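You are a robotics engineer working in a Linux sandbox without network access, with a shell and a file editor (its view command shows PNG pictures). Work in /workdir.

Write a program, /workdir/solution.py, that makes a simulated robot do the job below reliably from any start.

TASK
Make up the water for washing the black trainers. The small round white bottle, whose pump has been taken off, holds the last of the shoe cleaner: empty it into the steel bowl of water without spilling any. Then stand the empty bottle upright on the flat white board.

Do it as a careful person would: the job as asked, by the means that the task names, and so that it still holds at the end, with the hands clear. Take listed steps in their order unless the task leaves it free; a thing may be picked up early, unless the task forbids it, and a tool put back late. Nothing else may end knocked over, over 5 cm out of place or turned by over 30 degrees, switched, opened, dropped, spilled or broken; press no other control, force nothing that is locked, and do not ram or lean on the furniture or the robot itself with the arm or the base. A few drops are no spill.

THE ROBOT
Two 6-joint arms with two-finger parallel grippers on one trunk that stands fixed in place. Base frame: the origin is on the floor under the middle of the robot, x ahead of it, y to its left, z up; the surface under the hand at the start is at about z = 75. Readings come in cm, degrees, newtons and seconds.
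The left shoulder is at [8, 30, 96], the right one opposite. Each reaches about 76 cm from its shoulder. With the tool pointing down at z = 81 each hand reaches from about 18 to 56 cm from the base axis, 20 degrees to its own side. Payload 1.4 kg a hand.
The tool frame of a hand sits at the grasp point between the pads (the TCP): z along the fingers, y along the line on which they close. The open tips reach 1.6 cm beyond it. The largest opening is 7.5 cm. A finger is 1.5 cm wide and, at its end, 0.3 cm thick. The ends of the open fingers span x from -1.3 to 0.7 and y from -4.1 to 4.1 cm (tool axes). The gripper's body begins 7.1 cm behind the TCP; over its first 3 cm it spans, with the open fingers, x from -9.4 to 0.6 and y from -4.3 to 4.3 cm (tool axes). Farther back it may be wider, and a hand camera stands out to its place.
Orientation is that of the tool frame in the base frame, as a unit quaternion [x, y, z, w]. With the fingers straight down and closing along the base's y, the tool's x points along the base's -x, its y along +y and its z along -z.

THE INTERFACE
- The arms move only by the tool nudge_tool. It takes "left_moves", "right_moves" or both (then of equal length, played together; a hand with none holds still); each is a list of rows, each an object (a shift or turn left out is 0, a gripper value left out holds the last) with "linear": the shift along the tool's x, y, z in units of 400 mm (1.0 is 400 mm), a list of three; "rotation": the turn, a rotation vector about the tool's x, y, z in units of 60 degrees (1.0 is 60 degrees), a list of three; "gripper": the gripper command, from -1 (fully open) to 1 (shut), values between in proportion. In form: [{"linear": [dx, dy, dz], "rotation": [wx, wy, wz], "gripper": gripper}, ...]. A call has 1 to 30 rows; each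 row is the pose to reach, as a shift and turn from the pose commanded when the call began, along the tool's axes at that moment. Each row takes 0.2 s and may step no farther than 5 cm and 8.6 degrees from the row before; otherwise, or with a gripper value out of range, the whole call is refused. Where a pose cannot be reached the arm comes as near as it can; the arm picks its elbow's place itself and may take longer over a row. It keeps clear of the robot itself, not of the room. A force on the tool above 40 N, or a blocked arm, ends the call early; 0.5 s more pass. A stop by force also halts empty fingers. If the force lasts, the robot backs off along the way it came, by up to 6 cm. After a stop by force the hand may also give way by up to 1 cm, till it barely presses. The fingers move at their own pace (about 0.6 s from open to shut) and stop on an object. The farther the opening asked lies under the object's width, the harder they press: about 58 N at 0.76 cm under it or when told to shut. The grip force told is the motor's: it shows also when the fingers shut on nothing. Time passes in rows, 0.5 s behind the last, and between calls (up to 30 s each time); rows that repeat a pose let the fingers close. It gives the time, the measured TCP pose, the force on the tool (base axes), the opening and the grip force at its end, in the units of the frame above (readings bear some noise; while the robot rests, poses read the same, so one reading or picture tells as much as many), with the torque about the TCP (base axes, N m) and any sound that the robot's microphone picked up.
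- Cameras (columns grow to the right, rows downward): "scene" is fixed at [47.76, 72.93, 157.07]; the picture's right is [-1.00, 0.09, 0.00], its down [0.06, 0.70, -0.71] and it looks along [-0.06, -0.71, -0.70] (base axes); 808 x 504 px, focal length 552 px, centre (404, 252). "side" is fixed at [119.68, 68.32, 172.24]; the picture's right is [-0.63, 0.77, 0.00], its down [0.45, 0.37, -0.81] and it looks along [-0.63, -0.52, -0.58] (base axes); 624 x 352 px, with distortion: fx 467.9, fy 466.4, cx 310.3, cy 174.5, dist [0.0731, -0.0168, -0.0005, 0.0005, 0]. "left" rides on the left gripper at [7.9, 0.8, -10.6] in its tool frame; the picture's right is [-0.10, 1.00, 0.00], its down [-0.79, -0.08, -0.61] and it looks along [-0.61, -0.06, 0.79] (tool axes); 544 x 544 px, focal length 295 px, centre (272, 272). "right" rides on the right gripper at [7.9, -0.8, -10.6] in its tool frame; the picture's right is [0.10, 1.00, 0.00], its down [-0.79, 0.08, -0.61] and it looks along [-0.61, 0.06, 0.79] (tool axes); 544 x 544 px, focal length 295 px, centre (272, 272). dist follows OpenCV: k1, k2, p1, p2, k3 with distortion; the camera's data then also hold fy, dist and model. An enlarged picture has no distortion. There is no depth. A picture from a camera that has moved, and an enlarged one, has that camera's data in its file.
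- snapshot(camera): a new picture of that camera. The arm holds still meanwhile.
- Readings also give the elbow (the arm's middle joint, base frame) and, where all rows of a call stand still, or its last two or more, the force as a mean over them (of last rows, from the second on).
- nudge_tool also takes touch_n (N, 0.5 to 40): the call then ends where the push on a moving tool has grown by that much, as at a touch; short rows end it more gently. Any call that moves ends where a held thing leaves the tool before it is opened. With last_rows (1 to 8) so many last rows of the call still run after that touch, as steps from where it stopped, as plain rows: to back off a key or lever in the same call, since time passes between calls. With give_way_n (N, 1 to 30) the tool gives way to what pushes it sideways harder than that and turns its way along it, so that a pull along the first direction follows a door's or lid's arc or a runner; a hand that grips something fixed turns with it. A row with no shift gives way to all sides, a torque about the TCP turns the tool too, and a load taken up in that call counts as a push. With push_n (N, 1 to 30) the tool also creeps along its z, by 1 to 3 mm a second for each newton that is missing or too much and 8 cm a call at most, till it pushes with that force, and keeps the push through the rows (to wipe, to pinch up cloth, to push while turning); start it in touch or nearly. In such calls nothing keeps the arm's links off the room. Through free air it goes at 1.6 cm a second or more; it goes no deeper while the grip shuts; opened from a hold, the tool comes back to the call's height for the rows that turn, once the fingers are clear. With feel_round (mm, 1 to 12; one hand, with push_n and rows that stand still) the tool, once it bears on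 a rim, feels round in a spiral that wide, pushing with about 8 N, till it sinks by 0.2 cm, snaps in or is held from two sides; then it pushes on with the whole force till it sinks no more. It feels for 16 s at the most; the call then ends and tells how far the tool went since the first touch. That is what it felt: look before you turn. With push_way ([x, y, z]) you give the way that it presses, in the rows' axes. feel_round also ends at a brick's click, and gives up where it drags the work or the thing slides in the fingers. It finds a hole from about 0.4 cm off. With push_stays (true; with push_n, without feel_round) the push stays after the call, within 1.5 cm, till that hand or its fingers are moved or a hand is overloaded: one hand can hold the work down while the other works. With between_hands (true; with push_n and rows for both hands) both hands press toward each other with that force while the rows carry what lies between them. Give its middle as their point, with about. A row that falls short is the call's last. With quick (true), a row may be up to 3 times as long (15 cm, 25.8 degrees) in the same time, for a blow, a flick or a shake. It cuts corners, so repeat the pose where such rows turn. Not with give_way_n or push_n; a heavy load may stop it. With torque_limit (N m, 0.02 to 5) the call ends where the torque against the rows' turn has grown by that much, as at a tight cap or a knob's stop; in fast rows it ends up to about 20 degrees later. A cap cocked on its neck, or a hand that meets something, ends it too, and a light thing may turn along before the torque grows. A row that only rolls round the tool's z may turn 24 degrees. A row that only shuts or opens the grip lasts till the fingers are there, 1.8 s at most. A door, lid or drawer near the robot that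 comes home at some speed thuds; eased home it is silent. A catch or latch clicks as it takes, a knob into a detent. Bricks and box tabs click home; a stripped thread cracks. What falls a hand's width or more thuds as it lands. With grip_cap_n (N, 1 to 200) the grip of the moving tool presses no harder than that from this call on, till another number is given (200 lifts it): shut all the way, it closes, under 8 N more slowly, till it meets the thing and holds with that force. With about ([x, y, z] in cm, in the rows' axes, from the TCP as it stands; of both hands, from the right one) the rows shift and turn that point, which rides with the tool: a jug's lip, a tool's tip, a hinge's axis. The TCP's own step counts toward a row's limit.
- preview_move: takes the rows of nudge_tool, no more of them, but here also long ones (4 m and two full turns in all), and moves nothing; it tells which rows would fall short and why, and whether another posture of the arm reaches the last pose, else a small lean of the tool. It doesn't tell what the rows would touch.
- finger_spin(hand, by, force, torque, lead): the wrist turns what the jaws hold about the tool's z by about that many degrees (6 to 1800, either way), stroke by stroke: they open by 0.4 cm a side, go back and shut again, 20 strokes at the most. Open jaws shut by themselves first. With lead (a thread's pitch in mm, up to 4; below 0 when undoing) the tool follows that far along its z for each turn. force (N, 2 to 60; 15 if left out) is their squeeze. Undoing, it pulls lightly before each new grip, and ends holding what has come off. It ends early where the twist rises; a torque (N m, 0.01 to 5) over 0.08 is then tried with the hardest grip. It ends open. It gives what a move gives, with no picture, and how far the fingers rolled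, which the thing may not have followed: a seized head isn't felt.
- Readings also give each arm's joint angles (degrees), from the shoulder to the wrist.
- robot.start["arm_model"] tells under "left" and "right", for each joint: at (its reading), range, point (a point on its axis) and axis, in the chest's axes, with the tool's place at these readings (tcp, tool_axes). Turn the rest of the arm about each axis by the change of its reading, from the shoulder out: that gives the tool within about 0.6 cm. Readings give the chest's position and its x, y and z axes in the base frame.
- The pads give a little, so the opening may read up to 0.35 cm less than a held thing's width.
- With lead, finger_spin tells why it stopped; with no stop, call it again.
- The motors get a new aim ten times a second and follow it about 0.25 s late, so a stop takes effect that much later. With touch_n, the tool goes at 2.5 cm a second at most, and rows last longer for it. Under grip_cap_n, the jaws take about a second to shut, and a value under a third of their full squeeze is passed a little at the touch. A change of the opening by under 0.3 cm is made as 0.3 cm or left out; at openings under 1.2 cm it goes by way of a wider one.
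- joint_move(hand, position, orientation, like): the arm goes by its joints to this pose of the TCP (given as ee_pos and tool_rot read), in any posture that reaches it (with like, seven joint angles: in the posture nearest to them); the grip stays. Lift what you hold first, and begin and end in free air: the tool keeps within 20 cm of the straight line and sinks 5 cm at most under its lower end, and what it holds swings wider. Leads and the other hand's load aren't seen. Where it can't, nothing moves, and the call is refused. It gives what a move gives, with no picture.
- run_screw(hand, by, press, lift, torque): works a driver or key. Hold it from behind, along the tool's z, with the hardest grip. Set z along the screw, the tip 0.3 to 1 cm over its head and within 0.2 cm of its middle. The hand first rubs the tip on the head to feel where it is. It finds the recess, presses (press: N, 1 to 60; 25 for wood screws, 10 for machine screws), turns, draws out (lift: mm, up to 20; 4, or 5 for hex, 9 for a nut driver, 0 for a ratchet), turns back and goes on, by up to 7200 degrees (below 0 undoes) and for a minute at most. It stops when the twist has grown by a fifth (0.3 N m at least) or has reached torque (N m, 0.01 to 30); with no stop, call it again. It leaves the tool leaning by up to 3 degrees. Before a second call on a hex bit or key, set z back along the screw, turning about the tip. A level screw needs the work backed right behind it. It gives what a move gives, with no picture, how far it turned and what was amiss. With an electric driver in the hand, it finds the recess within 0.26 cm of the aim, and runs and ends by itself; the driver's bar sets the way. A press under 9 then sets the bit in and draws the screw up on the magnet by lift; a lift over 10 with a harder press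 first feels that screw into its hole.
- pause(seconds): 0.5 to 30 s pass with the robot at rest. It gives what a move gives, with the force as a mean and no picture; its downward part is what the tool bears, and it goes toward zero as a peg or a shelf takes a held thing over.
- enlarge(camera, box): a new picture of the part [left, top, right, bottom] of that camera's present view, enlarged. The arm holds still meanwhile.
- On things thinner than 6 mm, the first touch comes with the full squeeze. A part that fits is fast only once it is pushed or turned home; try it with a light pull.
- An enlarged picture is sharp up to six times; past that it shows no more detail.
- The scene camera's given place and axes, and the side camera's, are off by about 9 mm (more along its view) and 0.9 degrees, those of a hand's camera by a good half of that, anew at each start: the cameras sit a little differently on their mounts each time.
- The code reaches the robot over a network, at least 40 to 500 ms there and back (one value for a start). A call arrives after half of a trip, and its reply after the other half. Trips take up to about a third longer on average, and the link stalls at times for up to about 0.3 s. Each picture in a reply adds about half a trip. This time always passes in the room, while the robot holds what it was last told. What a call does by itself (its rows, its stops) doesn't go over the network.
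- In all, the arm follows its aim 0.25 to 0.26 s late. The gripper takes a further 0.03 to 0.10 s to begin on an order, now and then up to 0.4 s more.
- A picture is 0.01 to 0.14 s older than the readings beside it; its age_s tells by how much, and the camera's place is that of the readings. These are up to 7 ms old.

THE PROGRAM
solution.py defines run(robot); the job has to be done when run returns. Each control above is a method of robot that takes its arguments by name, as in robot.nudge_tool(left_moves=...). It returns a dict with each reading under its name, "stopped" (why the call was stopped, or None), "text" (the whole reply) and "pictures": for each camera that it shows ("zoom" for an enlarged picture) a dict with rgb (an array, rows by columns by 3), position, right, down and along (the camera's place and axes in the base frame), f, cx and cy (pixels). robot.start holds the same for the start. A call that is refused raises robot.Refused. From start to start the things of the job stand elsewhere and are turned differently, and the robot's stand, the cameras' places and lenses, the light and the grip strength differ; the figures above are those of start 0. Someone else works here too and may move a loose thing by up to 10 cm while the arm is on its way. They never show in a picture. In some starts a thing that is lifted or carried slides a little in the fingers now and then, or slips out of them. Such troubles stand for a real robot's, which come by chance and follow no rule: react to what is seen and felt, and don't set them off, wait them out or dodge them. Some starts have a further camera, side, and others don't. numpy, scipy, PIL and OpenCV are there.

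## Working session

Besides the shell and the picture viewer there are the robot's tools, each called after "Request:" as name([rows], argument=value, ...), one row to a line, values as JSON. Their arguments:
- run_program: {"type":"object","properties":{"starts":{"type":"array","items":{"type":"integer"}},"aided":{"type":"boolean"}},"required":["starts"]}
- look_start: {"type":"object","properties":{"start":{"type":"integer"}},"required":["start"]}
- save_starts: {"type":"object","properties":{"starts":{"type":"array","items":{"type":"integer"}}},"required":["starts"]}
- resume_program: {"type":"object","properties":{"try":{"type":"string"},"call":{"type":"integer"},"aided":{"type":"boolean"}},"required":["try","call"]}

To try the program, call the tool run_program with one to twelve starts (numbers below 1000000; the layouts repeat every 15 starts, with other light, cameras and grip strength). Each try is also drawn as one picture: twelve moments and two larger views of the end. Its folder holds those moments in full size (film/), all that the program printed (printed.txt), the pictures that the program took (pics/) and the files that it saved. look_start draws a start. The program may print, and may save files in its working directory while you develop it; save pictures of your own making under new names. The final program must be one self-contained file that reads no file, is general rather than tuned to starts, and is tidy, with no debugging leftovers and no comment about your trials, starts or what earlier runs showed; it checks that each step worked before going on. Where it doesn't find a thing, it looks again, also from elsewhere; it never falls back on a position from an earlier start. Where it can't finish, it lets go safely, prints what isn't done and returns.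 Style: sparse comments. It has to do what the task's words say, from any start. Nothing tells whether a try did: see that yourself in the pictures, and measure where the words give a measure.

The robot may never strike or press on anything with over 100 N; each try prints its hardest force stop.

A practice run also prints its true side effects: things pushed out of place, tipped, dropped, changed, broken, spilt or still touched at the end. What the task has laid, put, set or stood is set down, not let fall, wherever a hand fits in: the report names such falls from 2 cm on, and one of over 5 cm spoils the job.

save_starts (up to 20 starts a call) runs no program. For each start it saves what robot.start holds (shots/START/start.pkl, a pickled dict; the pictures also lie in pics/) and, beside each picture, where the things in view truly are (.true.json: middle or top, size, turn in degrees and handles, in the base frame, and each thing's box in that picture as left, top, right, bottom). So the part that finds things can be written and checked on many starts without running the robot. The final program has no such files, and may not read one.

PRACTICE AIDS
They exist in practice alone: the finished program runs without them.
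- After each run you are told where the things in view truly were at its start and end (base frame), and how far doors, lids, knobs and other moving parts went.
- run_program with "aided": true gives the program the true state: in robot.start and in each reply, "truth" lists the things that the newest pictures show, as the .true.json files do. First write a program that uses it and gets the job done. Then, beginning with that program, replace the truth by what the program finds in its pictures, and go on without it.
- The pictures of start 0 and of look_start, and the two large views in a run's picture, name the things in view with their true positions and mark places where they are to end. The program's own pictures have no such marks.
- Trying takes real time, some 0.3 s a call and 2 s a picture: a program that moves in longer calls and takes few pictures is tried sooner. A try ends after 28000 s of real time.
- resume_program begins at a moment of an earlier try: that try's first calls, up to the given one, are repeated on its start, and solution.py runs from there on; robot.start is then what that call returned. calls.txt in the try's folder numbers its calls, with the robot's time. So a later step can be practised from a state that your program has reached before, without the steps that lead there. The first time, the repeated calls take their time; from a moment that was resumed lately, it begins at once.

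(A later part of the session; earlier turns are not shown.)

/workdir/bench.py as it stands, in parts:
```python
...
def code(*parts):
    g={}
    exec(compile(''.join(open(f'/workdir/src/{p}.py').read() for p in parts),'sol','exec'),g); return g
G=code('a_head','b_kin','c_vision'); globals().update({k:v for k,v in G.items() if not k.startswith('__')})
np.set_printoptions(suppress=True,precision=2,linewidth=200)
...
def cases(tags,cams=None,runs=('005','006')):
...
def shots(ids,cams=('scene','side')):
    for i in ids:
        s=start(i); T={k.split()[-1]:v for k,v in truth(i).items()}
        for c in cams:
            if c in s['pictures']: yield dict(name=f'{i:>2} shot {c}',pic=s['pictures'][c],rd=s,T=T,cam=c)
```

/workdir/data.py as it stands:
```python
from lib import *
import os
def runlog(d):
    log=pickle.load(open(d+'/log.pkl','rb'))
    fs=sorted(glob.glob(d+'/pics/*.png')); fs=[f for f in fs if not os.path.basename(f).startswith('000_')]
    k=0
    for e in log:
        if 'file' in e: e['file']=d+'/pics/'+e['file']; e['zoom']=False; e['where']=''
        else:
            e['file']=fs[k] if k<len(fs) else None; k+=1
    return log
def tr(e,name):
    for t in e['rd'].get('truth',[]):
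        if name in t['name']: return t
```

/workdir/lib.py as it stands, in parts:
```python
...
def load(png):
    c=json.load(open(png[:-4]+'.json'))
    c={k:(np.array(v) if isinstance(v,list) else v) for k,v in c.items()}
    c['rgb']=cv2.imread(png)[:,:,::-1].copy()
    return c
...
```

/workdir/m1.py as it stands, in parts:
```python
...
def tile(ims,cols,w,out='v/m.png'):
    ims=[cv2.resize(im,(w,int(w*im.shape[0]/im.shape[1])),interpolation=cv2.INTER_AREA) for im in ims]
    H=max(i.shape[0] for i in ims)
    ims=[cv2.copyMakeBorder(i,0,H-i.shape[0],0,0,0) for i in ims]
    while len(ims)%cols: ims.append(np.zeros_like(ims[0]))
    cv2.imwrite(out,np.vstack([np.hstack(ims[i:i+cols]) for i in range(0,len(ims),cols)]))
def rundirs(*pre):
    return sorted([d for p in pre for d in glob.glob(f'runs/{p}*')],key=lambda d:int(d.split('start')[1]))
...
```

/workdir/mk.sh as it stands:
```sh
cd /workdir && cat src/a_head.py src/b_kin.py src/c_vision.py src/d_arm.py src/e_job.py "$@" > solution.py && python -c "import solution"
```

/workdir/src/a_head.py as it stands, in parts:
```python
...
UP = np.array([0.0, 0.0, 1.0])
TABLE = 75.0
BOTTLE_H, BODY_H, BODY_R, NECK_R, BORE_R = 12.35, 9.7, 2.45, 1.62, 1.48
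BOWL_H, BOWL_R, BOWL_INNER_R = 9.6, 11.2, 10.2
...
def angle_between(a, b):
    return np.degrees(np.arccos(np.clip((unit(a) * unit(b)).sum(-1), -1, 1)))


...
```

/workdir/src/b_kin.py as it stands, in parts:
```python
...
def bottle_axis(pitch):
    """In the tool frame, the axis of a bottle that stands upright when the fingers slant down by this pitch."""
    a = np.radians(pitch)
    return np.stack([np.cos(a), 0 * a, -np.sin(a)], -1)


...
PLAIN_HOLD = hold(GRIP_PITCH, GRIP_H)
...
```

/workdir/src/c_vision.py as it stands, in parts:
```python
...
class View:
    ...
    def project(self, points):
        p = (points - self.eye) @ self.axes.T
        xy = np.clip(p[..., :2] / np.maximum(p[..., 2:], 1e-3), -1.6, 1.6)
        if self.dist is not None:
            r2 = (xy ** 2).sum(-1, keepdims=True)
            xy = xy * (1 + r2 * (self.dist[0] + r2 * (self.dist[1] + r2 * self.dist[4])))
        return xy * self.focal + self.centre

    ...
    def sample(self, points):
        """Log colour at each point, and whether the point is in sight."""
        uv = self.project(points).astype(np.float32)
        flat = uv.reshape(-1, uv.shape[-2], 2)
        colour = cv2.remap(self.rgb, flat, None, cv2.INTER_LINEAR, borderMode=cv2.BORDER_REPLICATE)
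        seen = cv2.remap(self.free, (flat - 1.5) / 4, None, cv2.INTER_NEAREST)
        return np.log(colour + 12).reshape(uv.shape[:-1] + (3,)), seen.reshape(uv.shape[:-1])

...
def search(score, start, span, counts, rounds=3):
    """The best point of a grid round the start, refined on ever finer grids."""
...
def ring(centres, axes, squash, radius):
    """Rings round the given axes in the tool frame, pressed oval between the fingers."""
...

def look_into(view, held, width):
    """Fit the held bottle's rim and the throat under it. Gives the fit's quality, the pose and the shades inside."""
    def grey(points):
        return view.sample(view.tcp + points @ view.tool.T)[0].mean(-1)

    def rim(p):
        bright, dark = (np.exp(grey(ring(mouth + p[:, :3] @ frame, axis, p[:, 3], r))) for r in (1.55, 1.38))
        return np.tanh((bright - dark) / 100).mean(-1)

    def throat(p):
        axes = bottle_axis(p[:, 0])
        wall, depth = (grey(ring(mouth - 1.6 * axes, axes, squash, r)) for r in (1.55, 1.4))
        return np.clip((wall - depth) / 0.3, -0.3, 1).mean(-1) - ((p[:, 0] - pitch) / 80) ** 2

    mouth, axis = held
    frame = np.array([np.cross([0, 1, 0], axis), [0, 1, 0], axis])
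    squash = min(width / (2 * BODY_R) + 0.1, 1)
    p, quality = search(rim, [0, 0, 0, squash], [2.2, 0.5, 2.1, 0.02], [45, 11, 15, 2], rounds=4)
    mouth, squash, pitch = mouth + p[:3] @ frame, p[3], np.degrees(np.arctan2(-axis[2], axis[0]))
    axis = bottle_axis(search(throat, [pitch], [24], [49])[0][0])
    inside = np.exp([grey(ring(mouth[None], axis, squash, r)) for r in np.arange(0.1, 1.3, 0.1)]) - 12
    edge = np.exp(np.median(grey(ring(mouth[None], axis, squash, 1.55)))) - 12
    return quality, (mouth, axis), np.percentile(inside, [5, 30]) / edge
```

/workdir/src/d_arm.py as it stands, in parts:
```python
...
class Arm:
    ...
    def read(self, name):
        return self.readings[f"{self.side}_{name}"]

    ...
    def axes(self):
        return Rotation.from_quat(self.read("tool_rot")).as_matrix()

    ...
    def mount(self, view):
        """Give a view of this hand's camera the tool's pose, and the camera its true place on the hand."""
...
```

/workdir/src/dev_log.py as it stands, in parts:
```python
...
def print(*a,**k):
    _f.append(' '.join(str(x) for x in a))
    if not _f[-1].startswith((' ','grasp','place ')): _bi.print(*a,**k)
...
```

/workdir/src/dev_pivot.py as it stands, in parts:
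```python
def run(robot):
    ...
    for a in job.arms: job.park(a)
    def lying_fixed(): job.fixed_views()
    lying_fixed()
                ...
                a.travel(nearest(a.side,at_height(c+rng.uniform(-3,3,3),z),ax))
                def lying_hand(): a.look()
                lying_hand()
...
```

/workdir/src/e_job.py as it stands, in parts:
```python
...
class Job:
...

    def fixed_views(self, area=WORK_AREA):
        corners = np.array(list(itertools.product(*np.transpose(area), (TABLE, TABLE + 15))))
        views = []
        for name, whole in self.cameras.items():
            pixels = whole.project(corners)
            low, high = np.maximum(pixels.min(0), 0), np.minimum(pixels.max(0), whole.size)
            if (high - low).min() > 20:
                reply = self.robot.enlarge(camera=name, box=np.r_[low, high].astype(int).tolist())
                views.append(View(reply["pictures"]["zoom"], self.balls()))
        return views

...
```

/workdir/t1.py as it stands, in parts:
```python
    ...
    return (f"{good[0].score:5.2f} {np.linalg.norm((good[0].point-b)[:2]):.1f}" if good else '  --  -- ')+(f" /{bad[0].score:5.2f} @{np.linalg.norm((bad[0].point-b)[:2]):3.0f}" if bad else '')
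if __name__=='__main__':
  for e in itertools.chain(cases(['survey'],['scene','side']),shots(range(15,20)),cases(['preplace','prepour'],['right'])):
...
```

View /workdir/v/m.png

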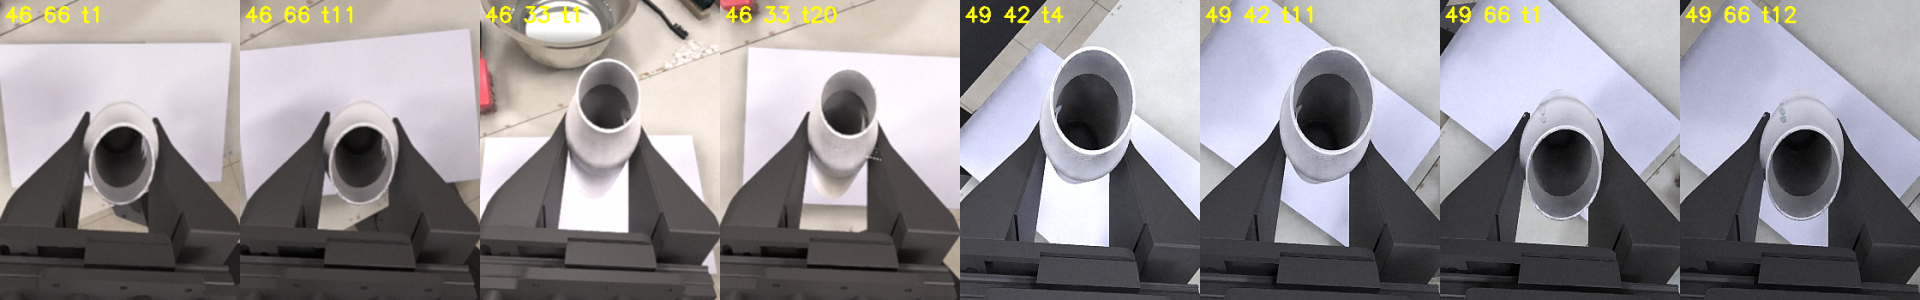

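```bash
cd /workdir && grep -h "pivot fail" runs/009*/trace.txt | cut -c1-100; python - <<'E'
p='src/c_vision.py'; s=open(p).read()
old=s[s.index("def look_into("):]
new='''def look_into(view, held, width):
    """Fit the held bottle's rim and the throat under it. Gives the fit's quality, the pose and the shades inside."""
    eye = (view.eye - view.tcp) @ view.tool
    squash = min(width / (2 * BODY_R) + 0.1, 1)

    def grey(points):
        return view.sample(view.tcp + points @ view.tool.T)[0].mean(-1)

    def rim(mouths, axes):
        bright, dark = (np.exp(grey(ring(mouths, axes, squash, r))) for r in (1.55, 1.38))
        return np.tanh((bright - dark) / 100).mean(-1)

    def throat(mouth, axes):
        wall, depth = (ring(mouth - NECK_H * axes, axes, squash, r) for r in (1.55, 1.4))
        sight = wall - eye
        entry = eye + sight * (((mouth - eye) * axes).sum(-1)[:, None] / (sight * axes[:, None]).sum(-1))[..., None]
        oval = (entry - mouth) * [squash ** 0.6, 1 / squash, squash ** 0.6]
        shown = np.clip((BORE_R - 0.05 - np.linalg.norm(oval, axis=-1)) / 0.1, 0, 1)
        return (np.clip((grey(wall) - grey(depth)) / 0.3, -0.3, 1) * shown).sum(-1) / (shown.sum(-1) + 6)

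    def fit(pitch):
        axis = bottle_axis(pitch)
        frame = np.array([np.cross([0, 1, 0], axis), [0, 1, 0], axis])
        guess = max(held[0] @ held[1], 3) * axis
        p, round_rim = search(lambda p: rim(guess + p @ frame, axis), [0, 0, 0], [2, 0.4, 2.1], [41, 9, 15], rounds=4)
        mouth = guess + p @ frame
        (pitch,), deep_throat = search(lambda p: throat(mouth, bottle_axis(p[:, 0])), [pitch], [7], [15])
        return round_rim + deep_throat - ((pitch - before) / 120) ** 2, mouth, bottle_axis(pitch)

    before = np.degrees(np.arctan2(-held[1][2], held[1][0]))
    quality, mouth, axis = max(map(fit, np.arange(14.0, 105, 10)), key=lambda result: result[0])
    inside = np.exp([grey(ring(mouth[None], axis, squash, r)) for r in np.arange(0.1, 1.3, 0.1)]) - 12
    edge = np.exp(np.median(grey(ring(mouth[None], axis, squash, 1.55)))) - 12
    return quality / 2, (mouth, axis), np.percentile(inside, [5, 30]) / edge
'''
s=s.replace(old,new); open(p,'w').write(s)
p='src/a_head.py'; s=open(p).read()
s=s.replace("BOTTLE_H, BODY_H, BODY_R, NECK_R, BORE_R = 12.35, 9.7, 2.45, 1.62, 1.48","BOTTLE_H, BODY_H, NECK_H, BODY_R, NECK_R, BORE_R = 12.35, 9.7, 1.6, 2.45, 1.62, 1.48")
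open(p,'w').write(s)
E
cat > b_in.py <<'E'
from bench import *
import sys,types
GG=code('a_head','b_kin','c_vision','d_arm')
def arms(d):
    log=runlog(d); pics={e['cam']:load(e['file']) for e in log if e['n']==0}
    r=types.SimpleNamespace(start={'pictures':pics}); rd=dict(log[0]['rd'])
    return log,{s:GG['Arm'](r,s,rd) for s in('left','right')},rd
def hand_views(runs,want):
    for d in rundirs(*runs):
        log,A,rd=arms(d); T={}
        for e in log:
            for t in e['rd'].get('truth',[]): T[t['name'].split()[-1]]=t
            if e['n'] and e['cam'] in A and e['file']:
                rd.update(e['rd']); e['T']=dict(T); e['dir']=d; e['name']=f"{d.split('start')[1]:>2} #{e['n']} {e['where'][-22:]}"
                if rd[e['cam']+'_width']>7.3 and e['n']<26 or want(e):
                    v=A[e['cam']].mount(GG['View'](load(e['file'])))
                    if want(e): yield e,v,A[e['cam']]
if __name__=='__main__':
    ims=[]
    for e,v,arm in hand_views(sys.argv[1:],lambda e:2.8<e['rd'][e['cam']+'_width']<5 and e['n']<130 and not (e['dir'].endswith('33') and e['n']>70)):
        t=time.time(); q,(m,ax),sh=GG['look_into'](v,PLAIN_HOLD,arm.read('width'))
        pitch=np.degrees(np.arctan2(-ax[2],ax[0])); est=angle_between(arm.axes@ax,UP); tr=e['T']['bottle']['tilt']
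        c=arm.tcp+arm.axes@(m-6.17*ax)
        print(f"{e['name']:32} q {q:.2f} pitch {pitch:.0f} hold {(e['rd'].get('hold') or [54])[0]:.0f} tilt est {est:.0f} true {tr} dz {c[2]-e['T']['bottle']['centre'][2]:.1f} m {m} sh {sh}", '<<<' if abs(est-tr)>8 else '')
        im=cv2.imread(e['file']); sq=min(arm.read('width')/4.9+.1,1)
        for cc,col in((m,(0,255,0)),(m-1.6*ax,(0,0,255))):
            cv2.polylines(im,[v.project(v.tcp+ring(cc[None],ax,sq,1.48)[0]@v.tool.T).round().astype(np.int32)],True,col,1)
        im=im[140:420,150:390].copy(); cv2.putText(im,e['name'][:7],(5,20),0,.7,(0,255,255),2); ims.append(im)
    tile(ims,11,170)
E
python b_in.py 008 009
```

```text
 pivot fail the bottle is no longer under the hand
 pivot fail the bottle is no longer under the hand
 pivot fail the left arm fell short of its aim
 pivot fail the bottle is no longer under the hand
 pivot fail the bottle is no longer under the hand
 pivot fail the bottle is no longer under the hand
 pivot fail the bottle is no longer under the hand
 pivot fail the bottle is no longer under the hand
 pivot fail the bottle is no longer under the hand
 pivot fail the bottle is no longer under the hand
 pivot fail the left arm fell short of its aim
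 pivot fail the left arm was stopped: stopped in row 3 (left hand): the force on the tool passed its
30 #30 attempt>pick_up>look      q 0.77 pitch 53 hold 54 tilt est 1 true 3 dz 0.4 m [ 2.67 -0.03 -4.3 ] sh [0.19 0.22] 
30 #34 attempt>pour>look         q 0.72 pitch 59 hold 54 tilt est 52 true 54 dz -1.5 m [ 2.06 -0.02 -3.9 ] sh [0.13 0.23] 
30 #41 pt>stand_on_board>look    q 0.60 pitch 79 hold 54 tilt est 25 true 23 dz 0.1 m [ 0.79 -0.02 -4.26] sh [0.23 0.29] 
30 #47 attempt>pour>look         q 0.60 pitch 79 hold 54 tilt est 45 true 50 dz -1.4 m [ 0.62 -0.02 -3.62] sh [0.18 0.21] 
30 #53 pt>stand_on_board>look    q 0.54 pitch 81 hold 54 tilt est 30 true 29 dz -0.1 m [ 0.17 -0.01 -2.67] sh [0.21 0.34] 
30 #64 pt>stand_on_board>look    q 0.55 pitch 81 hold 54 tilt est 27 true 26 dz -0.0 m [ 0.17 -0.01 -2.66] sh [0.24 0.32] 
31 #23 attempt>pick_up>look      q 0.78 pitch 52 hold 54 tilt est 2 true 1 dz 0.0 m [ 2.59  0.04 -3.73] sh [0.18 0.19] 
31 #27 attempt>pour>look         q 0.75 pitch 51 hold 54 tilt est 56 true 55 dz -0.6 m [ 2.67  0.   -3.74] sh [0.17 0.22] 
31 #33 pt>stand_on_board>look    q 0.74 pitch 52 hold 54 tilt est 1 true 3 dz -0.0 m [ 2.54  0.06 -3.7 ] sh [0.06 0.1 ] 
32 #23 attempt>pick_up>look      q 0.79 pitch 52 hold 54 tilt est 2 true 1 dz -0.2 m [ 2.47  0.06 -3.49] sh [0.18 0.19] 
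32 #28 attempt>pour>look         q 0.76 pitch 53 hold 54 tilt est 55 true 52 dz 0.5 m [ 2.49  0.02 -3.47] sh [0.19 0.22] 
32 #34 pt>stand_on_board>look    q 0.71 pitch 51 hold 54 tilt est 2 true 2 dz 0.1 m [ 2.42  0.08 -3.4 ] sh [0.06 0.09] 
33 #22 attempt>pick_up>look      q 0.79 pitch 51 hold 54 tilt est 3 true 2 dz -0.7 m [ 2.22  0.03 -2.83] sh [0.17 0.21] 
33 #26 attempt>pour>look         q 0.70 pitch 51 hold 54 tilt est 55 true 53 dz 1.2 m [ 2.2   0.01 -2.81] sh [0.23 0.24] 
33 #32 pt>stand_on_board>look    q 0.76 pitch 49 hold 54 tilt est 3 true 2 dz -0.4 m [ 2.21  0.07 -2.79] sh [0.06 0.1 ] 
33 #70 attempt>pick_up>look      q 0.76 pitch 50 hold 54 tilt est 5 true 1 dz -1.2 m [ 3.87  0.1  -4.23] sh [0.05 0.14] 
34 #19 attempt>pick_up>look      q 0.80 pitch 51 hold 54 tilt est 3 true 3 dz 0.3 m [ 2.78 -0.01 -3.75] sh [0.17 0.18] 
34 #23 attempt>pour>look         q 0.78 pitch 53 hold 54 tilt est 55 true 52 dz 1.4 m [ 2.79  0.05 -3.78] sh [0.18 0.26] 
34 #29 pt>stand_on_board>look    q 0.73 pitch 52 hold 54 tilt est 1 true 3 dz 0.8 m [ 2.93  0.03 -3.77] sh [0.06 0.1 ] 
35 #22 attempt>pick_up>look      q 0.77 pitch 53 hold 54 tilt est 2 true 1 dz -0.4 m [ 2.48  0.01 -3.27] sh [0.16 0.18] 
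35 #26 attempt>pour>look         q 0.73 pitch 53 hold 54 tilt est 55 true 53 dz -0.3 m [ 2.43 -0.03 -3.23] sh [0.14 0.2 ] 
35 #32 pt>stand_on_board>look    q 0.70 pitch 52 hold 54 tilt est 1 true 2 dz -0.3 m [ 2.45  0.05 -3.16] sh [0.04 0.08] 
36 #22 attempt>pick_up>look      q 0.80 pitch 52 hold 54 tilt est 2 true 2 dz -0.1 m [ 2.5   0.07 -3.65] sh [0.15 0.19] 
36 #26 attempt>pour>look         q 0.76 pitch 51 hold 54 tilt est 56 true 54 dz -0.3 m [ 2.61  0.01 -3.7 ] sh [0.2  0.23] 
36 #32 pt>stand_on_board>look    q 0.76 pitch 52 hold 54 tilt est 2 true 1 dz -0.1 m [ 2.51  0.06 -3.66] sh [0.06 0.09] 
37 #21 attempt>pick_up>look      q 0.80 pitch 53 hold 54 tilt est 1 true 3 dz -0.4 m [ 2.56  0.09 -3.1 ] sh [0.18 0.21] 
37 #25 attempt>pour>look         q 0.74 pitch 52 hold 54 tilt est 55 true 53 dz 1.7 m [ 2.41  0.03 -2.71] sh [0.2  0.24] 
37 #31 pt>stand_on_board>look    q 0.72 pitch 44 hold 54 tilt est 10 true 7 dz 0.8 m [ 2.83  0.06 -2.32] sh [0.07 0.12] 
38 #22 attempt>pick_up>look      q 0.81 pitch 54 hold 54 tilt est 2 true 1 dz -0.1 m [ 2.73  0.02 -3.89] sh [0.17 0.2 ] 
38 #26 attempt>pour>look         q 0.76 pitch 55 hold 54 tilt est 56 true 57 dz 0.2 m [ 2.29  0.01 -3.56] sh [0.17 0.23] 
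38 #32 pt>stand_on_board>look    q 0.65 pitch 60 hold 54 tilt est 7 true 5 dz 0.1 m [ 1.99  0.05 -3.28] sh [0.07 0.11] 
39 #27 attempt>pick_up>look      q 0.78 pitch 50 hold 54 tilt est 4 true 1 dz -0.3 m [ 2.66 -0.12 -3.84] sh [0.17 0.19] 
39 #31 attempt>pour>look         q 0.69 pitch 53 hold 54 tilt est 56 true 56 dz 0.3 m [ 2.64 -0.14 -3.92] sh [0.07 0.22] 
39 #37 pt>stand_on_board>look    q 0.67 pitch 51 hold 54 tilt est 3 true 1 dz 0.4 m [ 2.6  -0.1  -3.86] sh [0.04 0.08] 
40 #25 attempt>pick_up>look      q 0.60 pitch 52 hold 54 tilt est 3 true 3 dz -0.1 m [ 2.61  0.34 -3.82] sh [0.14 0.2 ] 
40 #29 attempt>pour>look         q 0.72 pitch 53 hold 54 tilt est 54 true 52 dz 0.6 m [ 2.5   0.27 -3.83] sh [0.17 0.22] 
40 #35 pt>stand_on_board>look    q 0.66 pitch 56 hold 54 tilt est 6 true 4 dz 0.4 m [ 2.53  0.25 -3.85] sh [0.06 0.11] 
41 #24 attempt>pick_up>look      q 0.67 pitch 55 hold 54 tilt est 2 true 2 dz 0.2 m [ 2.57  0.31 -3.99] sh [0.16 0.19] 
41 #28 attempt>pour>look         q 0.71 pitch 54 hold 54 tilt est 56 true 56 dz 1.3 m [ 2.61  0.24 -4.03] sh [0.19 0.22] 
41 #36 attempt>pour>look         q 0.76 pitch 51 hold 54 tilt est 56 true 56 dz 1.6 m [ 2.72  0.15 -3.86] sh [0.06 0.11] 
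41 #42 pt>stand_on_board>look    q 0.67 pitch 48 hold 54 tilt est 6 true 2 dz 0.6 m [ 2.68  0.18 -3.84] sh [0.04 0.08] 
46 #19 pick_up                   q 0.80 pitch 54 hold 54 tilt est 2 true 1 dz -0.3 m [ 2.43  0.05 -3.72] sh [0.18 0.21] 
46 #23 pour                      q 0.75 pitch 54 hold 54 tilt est 54 true 55 dz -0.9 m [ 1.94  0.06 -3.22] sh [0.22 0.25] 
46 #29 stand_on_board            q 0.71 pitch 63 hold 54 tilt est 9 true 11 dz -0.2 m [ 1.71  0.08 -3.62] sh [0.07 0.13] 
46 #58 pick_up                   q 0.70 pitch 65 hold 54 tilt est 2 true 1 dz -0.2 m [ 1.25 -0.07 -3.66] sh [0.08 0.14] 
46 #59 pivot_a                   q 0.69 pitch 65 hold 66 tilt est 2 true 1 dz -0.2 m [ 1.25 -0.07 -3.66] sh [0.07 0.14] 
46 #61 pivot_b                   q 0.70 pitch 66 hold 66 tilt est 11 true 11 dz -0.0 m [ 1.29 -0.08 -3.71] sh [0.07 0.14] 
46 #94 pick_up                   q 0.75 pitch 32 hold 66 tilt est 2 true 1 dz -0.1 m [ 3.56 -0.01 -1.74] sh [0.19 0.22] 
46 #95 pivot_a                   q 0.76 pitch 32 hold 33 tilt est 2 true 1 dz -0.2 m [ 3.56 -0.01 -1.74] sh [0.2  0.22] 
46 #97 pivot_b                   q 0.71 pitch 31 hold 33 tilt est 23 true 20 dz -0.1 m [ 3.09  0.07 -1.46] sh [0.16 0.25] 
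47 #23 pick_up                   q 0.82 pitch 51 hold 54 tilt est 2 true 1 dz -0.2 m [ 2.55  0.13 -3.32] sh [0.18 0.21] 
47 #28 pour                      q 0.77 pitch 53 hold 54 tilt est 55 true 53 dz 0.5 m [ 2.31  0.02 -3.14] sh [0.16 0.23] 
47 #34 stand_on_board            q 0.69 pitch 53 hold 54 tilt est 2 true 8 dz 0.0 m [ 1.99  0.07 -3.04] sh [0.06 0.1 ] 
48 #24 pick_up                   q 0.81 pitch 52 hold 54 tilt est 2 true 2 dz -0.7 m [ 2.45  0.   -3.01] sh [0.16 0.19] 
48 #28 pour                      q 0.75 pitch 50 hold 54 tilt est 56 true 52 dz 1.3 m [ 2.21 -0.07 -2.75] sh [0.23 0.25] 
48 #34 stand_on_board            q 0.70 pitch 51 hold 54 tilt est 2 true 4 dz -0.5 m [ 1.96 -0.03 -2.48] sh [0.06 0.1 ] 
48 #107 pick_up                  q 0.77 pitch 48 hold 54 tilt est 6 true 4 dz -0.4 m [ 2.4  -0.02 -3.01] sh [0.05 0.08] 
49 #23 pick_up                   q 0.79 pitch 53 hold 54 tilt est 2 true 3 dz 0.3 m [ 2.93 -0.09 -4.04] sh [0.16 0.18] 
49 #27 pour                      q 0.78 pitch 54 hold 54 tilt est 54 true 53 dz 1.4 m [ 2.86 -0.05 -3.99] sh [0.08 0.22] 
49 #33 stand_on_board            q 0.78 pitch 55 hold 54 tilt est 4 true 1 dz 0.7 m [ 2.89 -0.08 -4.11] sh [0.06 0.1 ] 
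49 #62 pick_up                   q 0.79 pitch 44 hold 54 tilt est 2 true 4 dz 0.7 m [ 4.25 -0.03 -3.7 ] sh [0.07 0.14] 
49 #63 pivot_a                   q 0.80 pitch 44 hold 42 tilt est 2 true 4 dz 0.8 m [ 4.26 -0.03 -3.74] sh [0.08 0.15] 
49 #65 pivot_b                   q 0.79 pitch 44 hold 42 tilt est 9 true 11 dz 0.6 m [ 4.21  0.   -3.67] sh [0.07 0.16] 
49 #109 pick_up                  q 0.75 pitch 66 hold 42 tilt est 2 true 1 dz 0.7 m [ 1.66 -0.06 -4.38] sh [0.07 0.16] 
49 #110 pivot_a                  q 0.75 pitch 66 hold 66 tilt est 2 true 1 dz 0.7 m [ 1.66 -0.05 -4.38] sh [0.08 0.17] 
49 #112 pivot_b                  q 0.74 pitch 68 hold 66 tilt est 13 true 12 dz 0.7 m [ 1.71 -0.08 -4.54] sh [0.08 0.15] 
50 #24 pick_up                   q 0.79 pitch 54 hold 54 tilt est 2 true 1 dz -0.4 m [ 2.72  0.   -3.53] sh [0.17 0.2 ] 
50 #28 pour                      q 0.78 pitch 53 hold 54 tilt est 55 true 53 dz -0.2 m [ 2.76 -0.01 -3.54] sh [0.23 0.24] 
50 #34 stand_on_board            q 0.76 pitch 54 hold 54 tilt est 2 true 6 dz -0.4 m [ 2.99  0.03 -3.29] sh [0.06 0.1 ] 
50 #105 pick_up                  q 0.74 pitch 55 hold 54 tilt est 2 true 2 dz -0.3 m [ 2.53  0.04 -3.41] sh [0.07 0.1 ] 
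52 #26 pick_up                   q 0.80 pitch 49 hold 54 tilt est 4 true 3 dz -0.3 m [ 2.56  0.03 -3.13] sh [0.16 0.21] 
52 #30 pour                      q 0.77 pitch 51 hold 54 tilt est 55 true 53 dz 1.8 m [ 2.54  0.   -3.13] sh [0.22 0.26] 
52 #36 stand_on_board            q 0.76 pitch 55 hold 54 tilt est 4 true 7 dz 0.7 m [ 2.5   0.04 -2.76] sh [0.07 0.18] 
```

View /workdir/v/m.png

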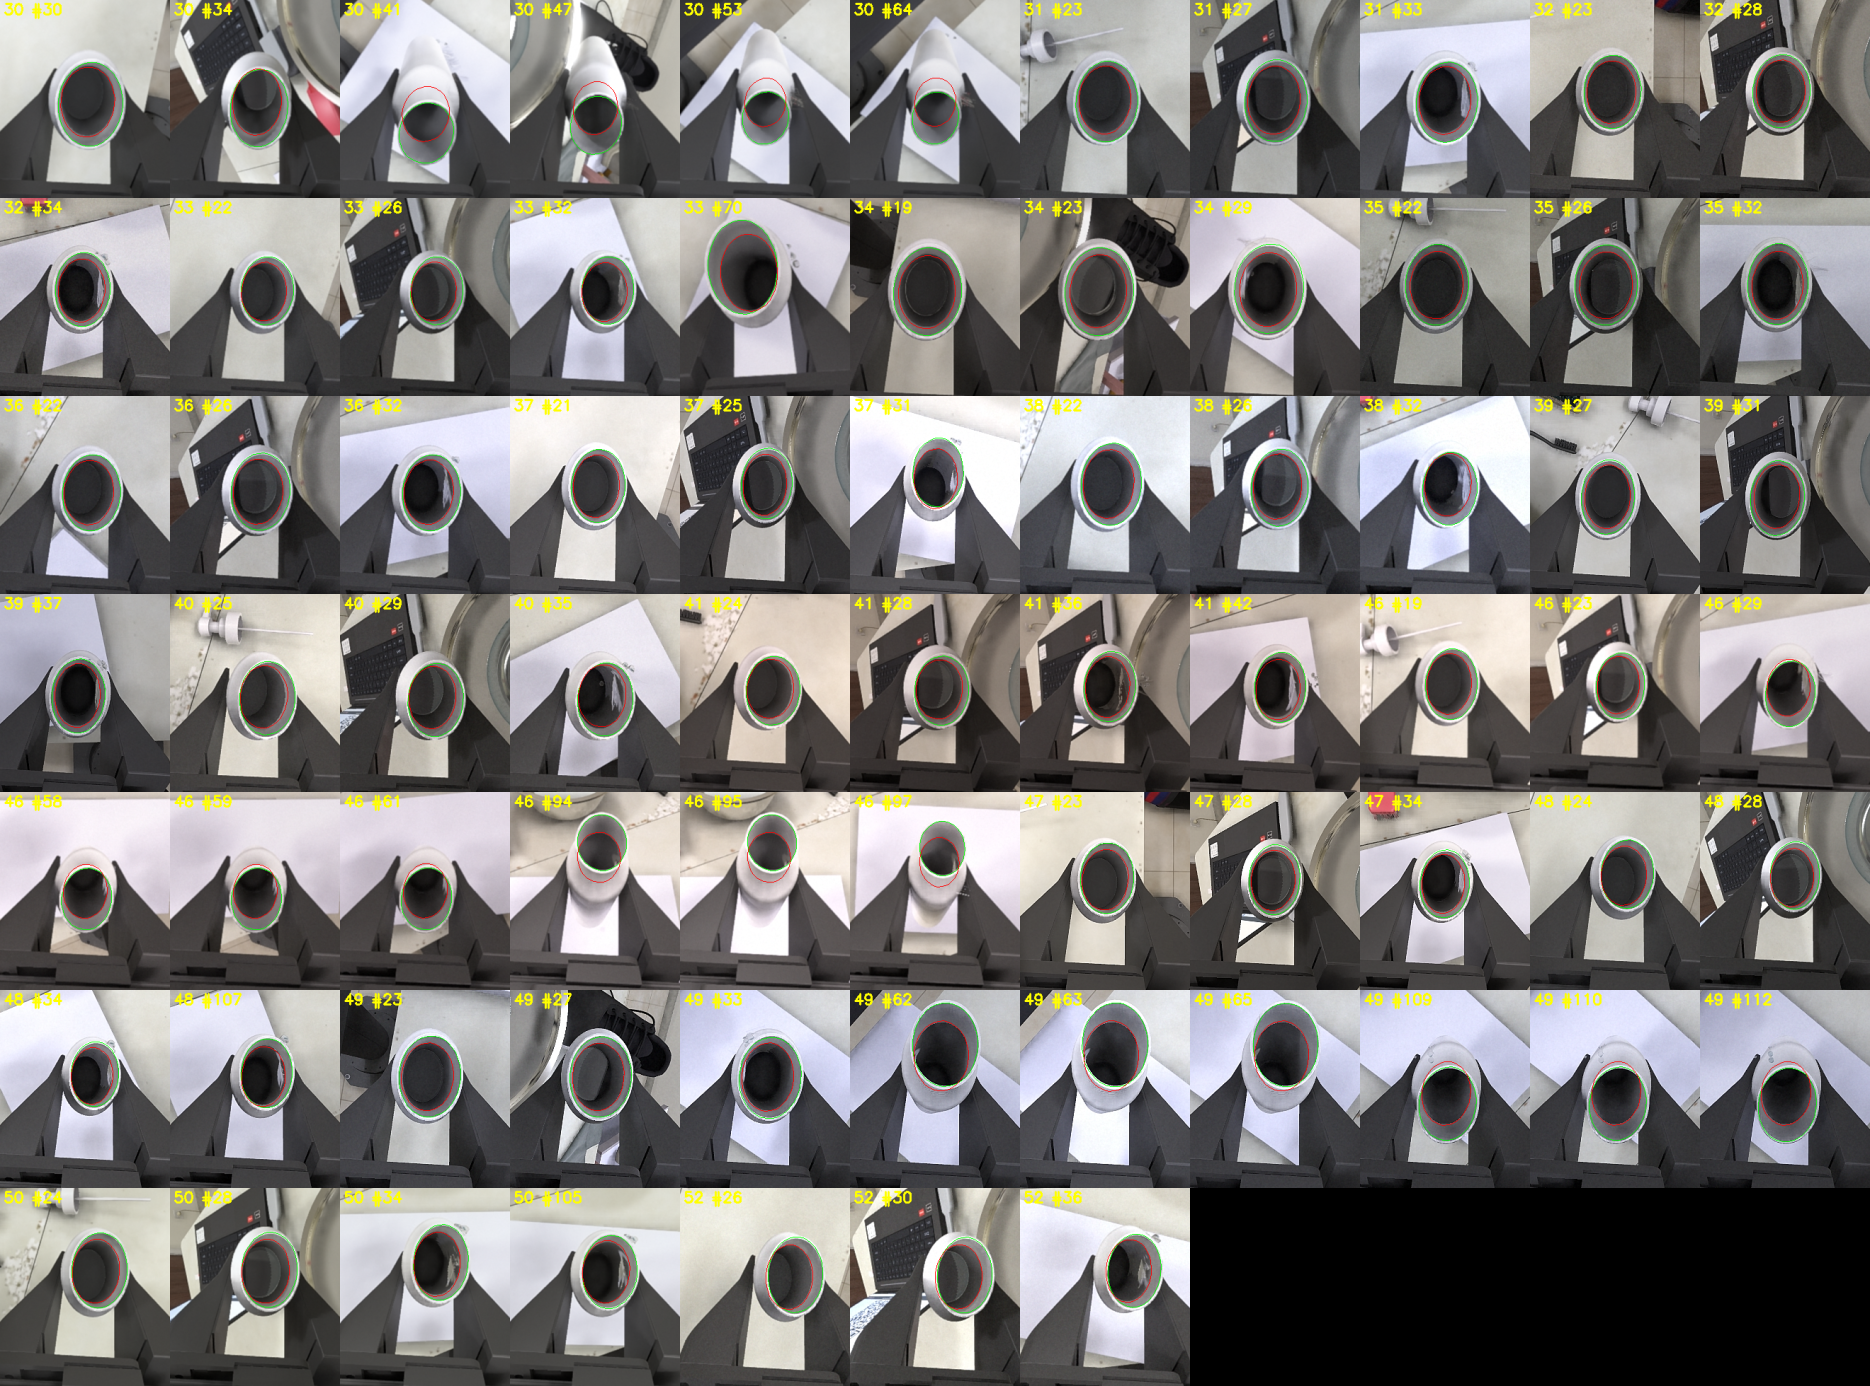

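```bash
cd /workdir && python - <<'E'
from b_in import *
for e,v,arm in hand_views(('005','006'),lambda e:e['tag']=='drained'):
    q,(m,ax),sh=GG['look_into'](v,PLAIN_HOLD,arm.read('width'))
    pitch=np.degrees(np.arctan2(-ax[2],ax[0])); est=angle_between(arm.axes@ax,UP); tr=e['T']['bottle']['tilt']
    print(f"{e['name'][:7]} q {q:.2f} pitch {pitch:.0f} tilt est {est:.0f} true {tr} m {m}")
ims=[]
for e in cases(('lying_fixed','lying_hand','fixed_views'),runs=('009',)):
    if 'lying' in e['where']:
        im=cv2.imread(e['file']); b=e['T']['bottle']; cv2.putText(im,f"{e['name'][:2]} {e['cam']} t{b['tilt']} y{b['yaw']}",(5,25),0,.8,(0,255,255),2); ims.append(im)
        if e['cam']=='scene': print(b)
tile(ims,6,320)
E
for s in 46 48 49 50; do grep -B2 "pivot fail" runs/009_start$s/trace.txt | grep sight | grep -v pic | cut -c1-120; done
```

```text
 0 #29  q 0.35 pitch 64 tilt est 127 true 135 m [ 2.83  0.03 -2.18]
 1 #28  q 0.36 pitch 31 tilt est 153 true 136 m [ 2.46 -0.19 -2.66]
 2 #29  q 0.32 pitch 54 tilt est 134 true 134 m [ 1.59 -0.04 -2.41]
 3 #28  q 0.47 pitch 67 tilt est 122 true 135 m [ 1.02  0.08 -2.43]
 4 #33  q 0.57 pitch 43 tilt est 140 true 131 m [ 3.75 -0.09 -3.99]
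 5 #33  q 0.39 pitch 58 tilt est 127 true 132 m [ 1.78  0.05 -2.5 ]
 6 #30  q 0.30 pitch 38 tilt est 148 true 134 m [ 2.21  0.01 -2.33]
 7 #29  q 0.39 pitch 69 tilt est 121 true 133 m [ 0.97  0.04 -2.86]
 8 #29  q 0.41 pitch 48 tilt est 139 true 135 m [ 1.64 -0.04 -2.56]
 9 #32  q 0.45 pitch 37 tilt est 145 true 133 m [ 1.96  0.   -2.36]
10 #28  q 0.33 pitch 59 tilt est 129 true 132 m [ 1.55  0.22 -2.71]
11 #28  q 0.30 pitch 49 tilt est 138 true 131 m [ 1.38  0.03 -3.14]
12 #28  q 0.36 pitch 56 tilt est 132 true 132 m [ 1.8   0.02 -1.79]
13 #27  q 0.40 pitch 79 tilt est 111 true 135 m [ 1.92 -0.02 -2.16]
14 #28  q 0.29 pitch 46 tilt est 142 true 135 m [ 2.39  0.05 -2.32]
{'name': 'foam cleaner bottle', 'centre': [55.7, 10.4, 78.8], 'size': [4.9, 4.9, 12.4], 'yaw': -96.0, 'tilt': 75, 'foot_top_z': [74.4, 83.3]}
{'name': 'foam cleaner bottle', 'centre': [71.3, -5.2, 77.8], 'size': [4.9, 4.9, 12.4], 'yaw': -15.0, 'tilt': 90, 'foot_top_z': [74.3, 81.3]}
{'name': 'foam cleaner bottle', 'centre': [55.9, -1.9, 81.3], 'size': [4.9, 4.9, 12.4], 'yaw': 177.0, 'tilt': 5, 'foot_top_z': [74.9, 87.8]}
{'name': 'foam cleaner bottle', 'centre': [50.8, 6.5, 79.2], 'size': [4.9, 4.9, 12.4], 'yaw': 53.0, 'tilt': 71, 'foot_top_z': [74.2, 84.2]}
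 sight Match(score=np.float64(-0.21530361654592192), point=array([43.04,  2.84, 89.55]), yaw=0.0)
 sight Match(score=np.float64(-0.3254721970544025), point=array([38.64,  4.4 , 89.55]), yaw=0.0)
 sight Match(score=np.float64(-0.07927779645372655), point=array([38.76,  2.72, 89.55]), yaw=0.0)
 sight Match(score=np.float64(-0.269387487473788), point=array([38.76,  3.8 , 89.55]), yaw=0.0)
 sight Match(score=np.float64(-0.013640192527385945), point=array([31.78, 13.54, 89.55]), yaw=0.0)
 sight Match(score=np.float64(0.10780858386981214), point=array([40.54,  5.9 , 89.55]), yaw=0.0)
 sight Match(score=np.float64(0.09990433712059599), point=array([40.66,  5.9 , 89.55]), yaw=0.0)
 sight Match(score=np.float64(-0.16069727626463132), point=array([40.9 ,  5.9 , 89.55]), yaw=0.0)
```

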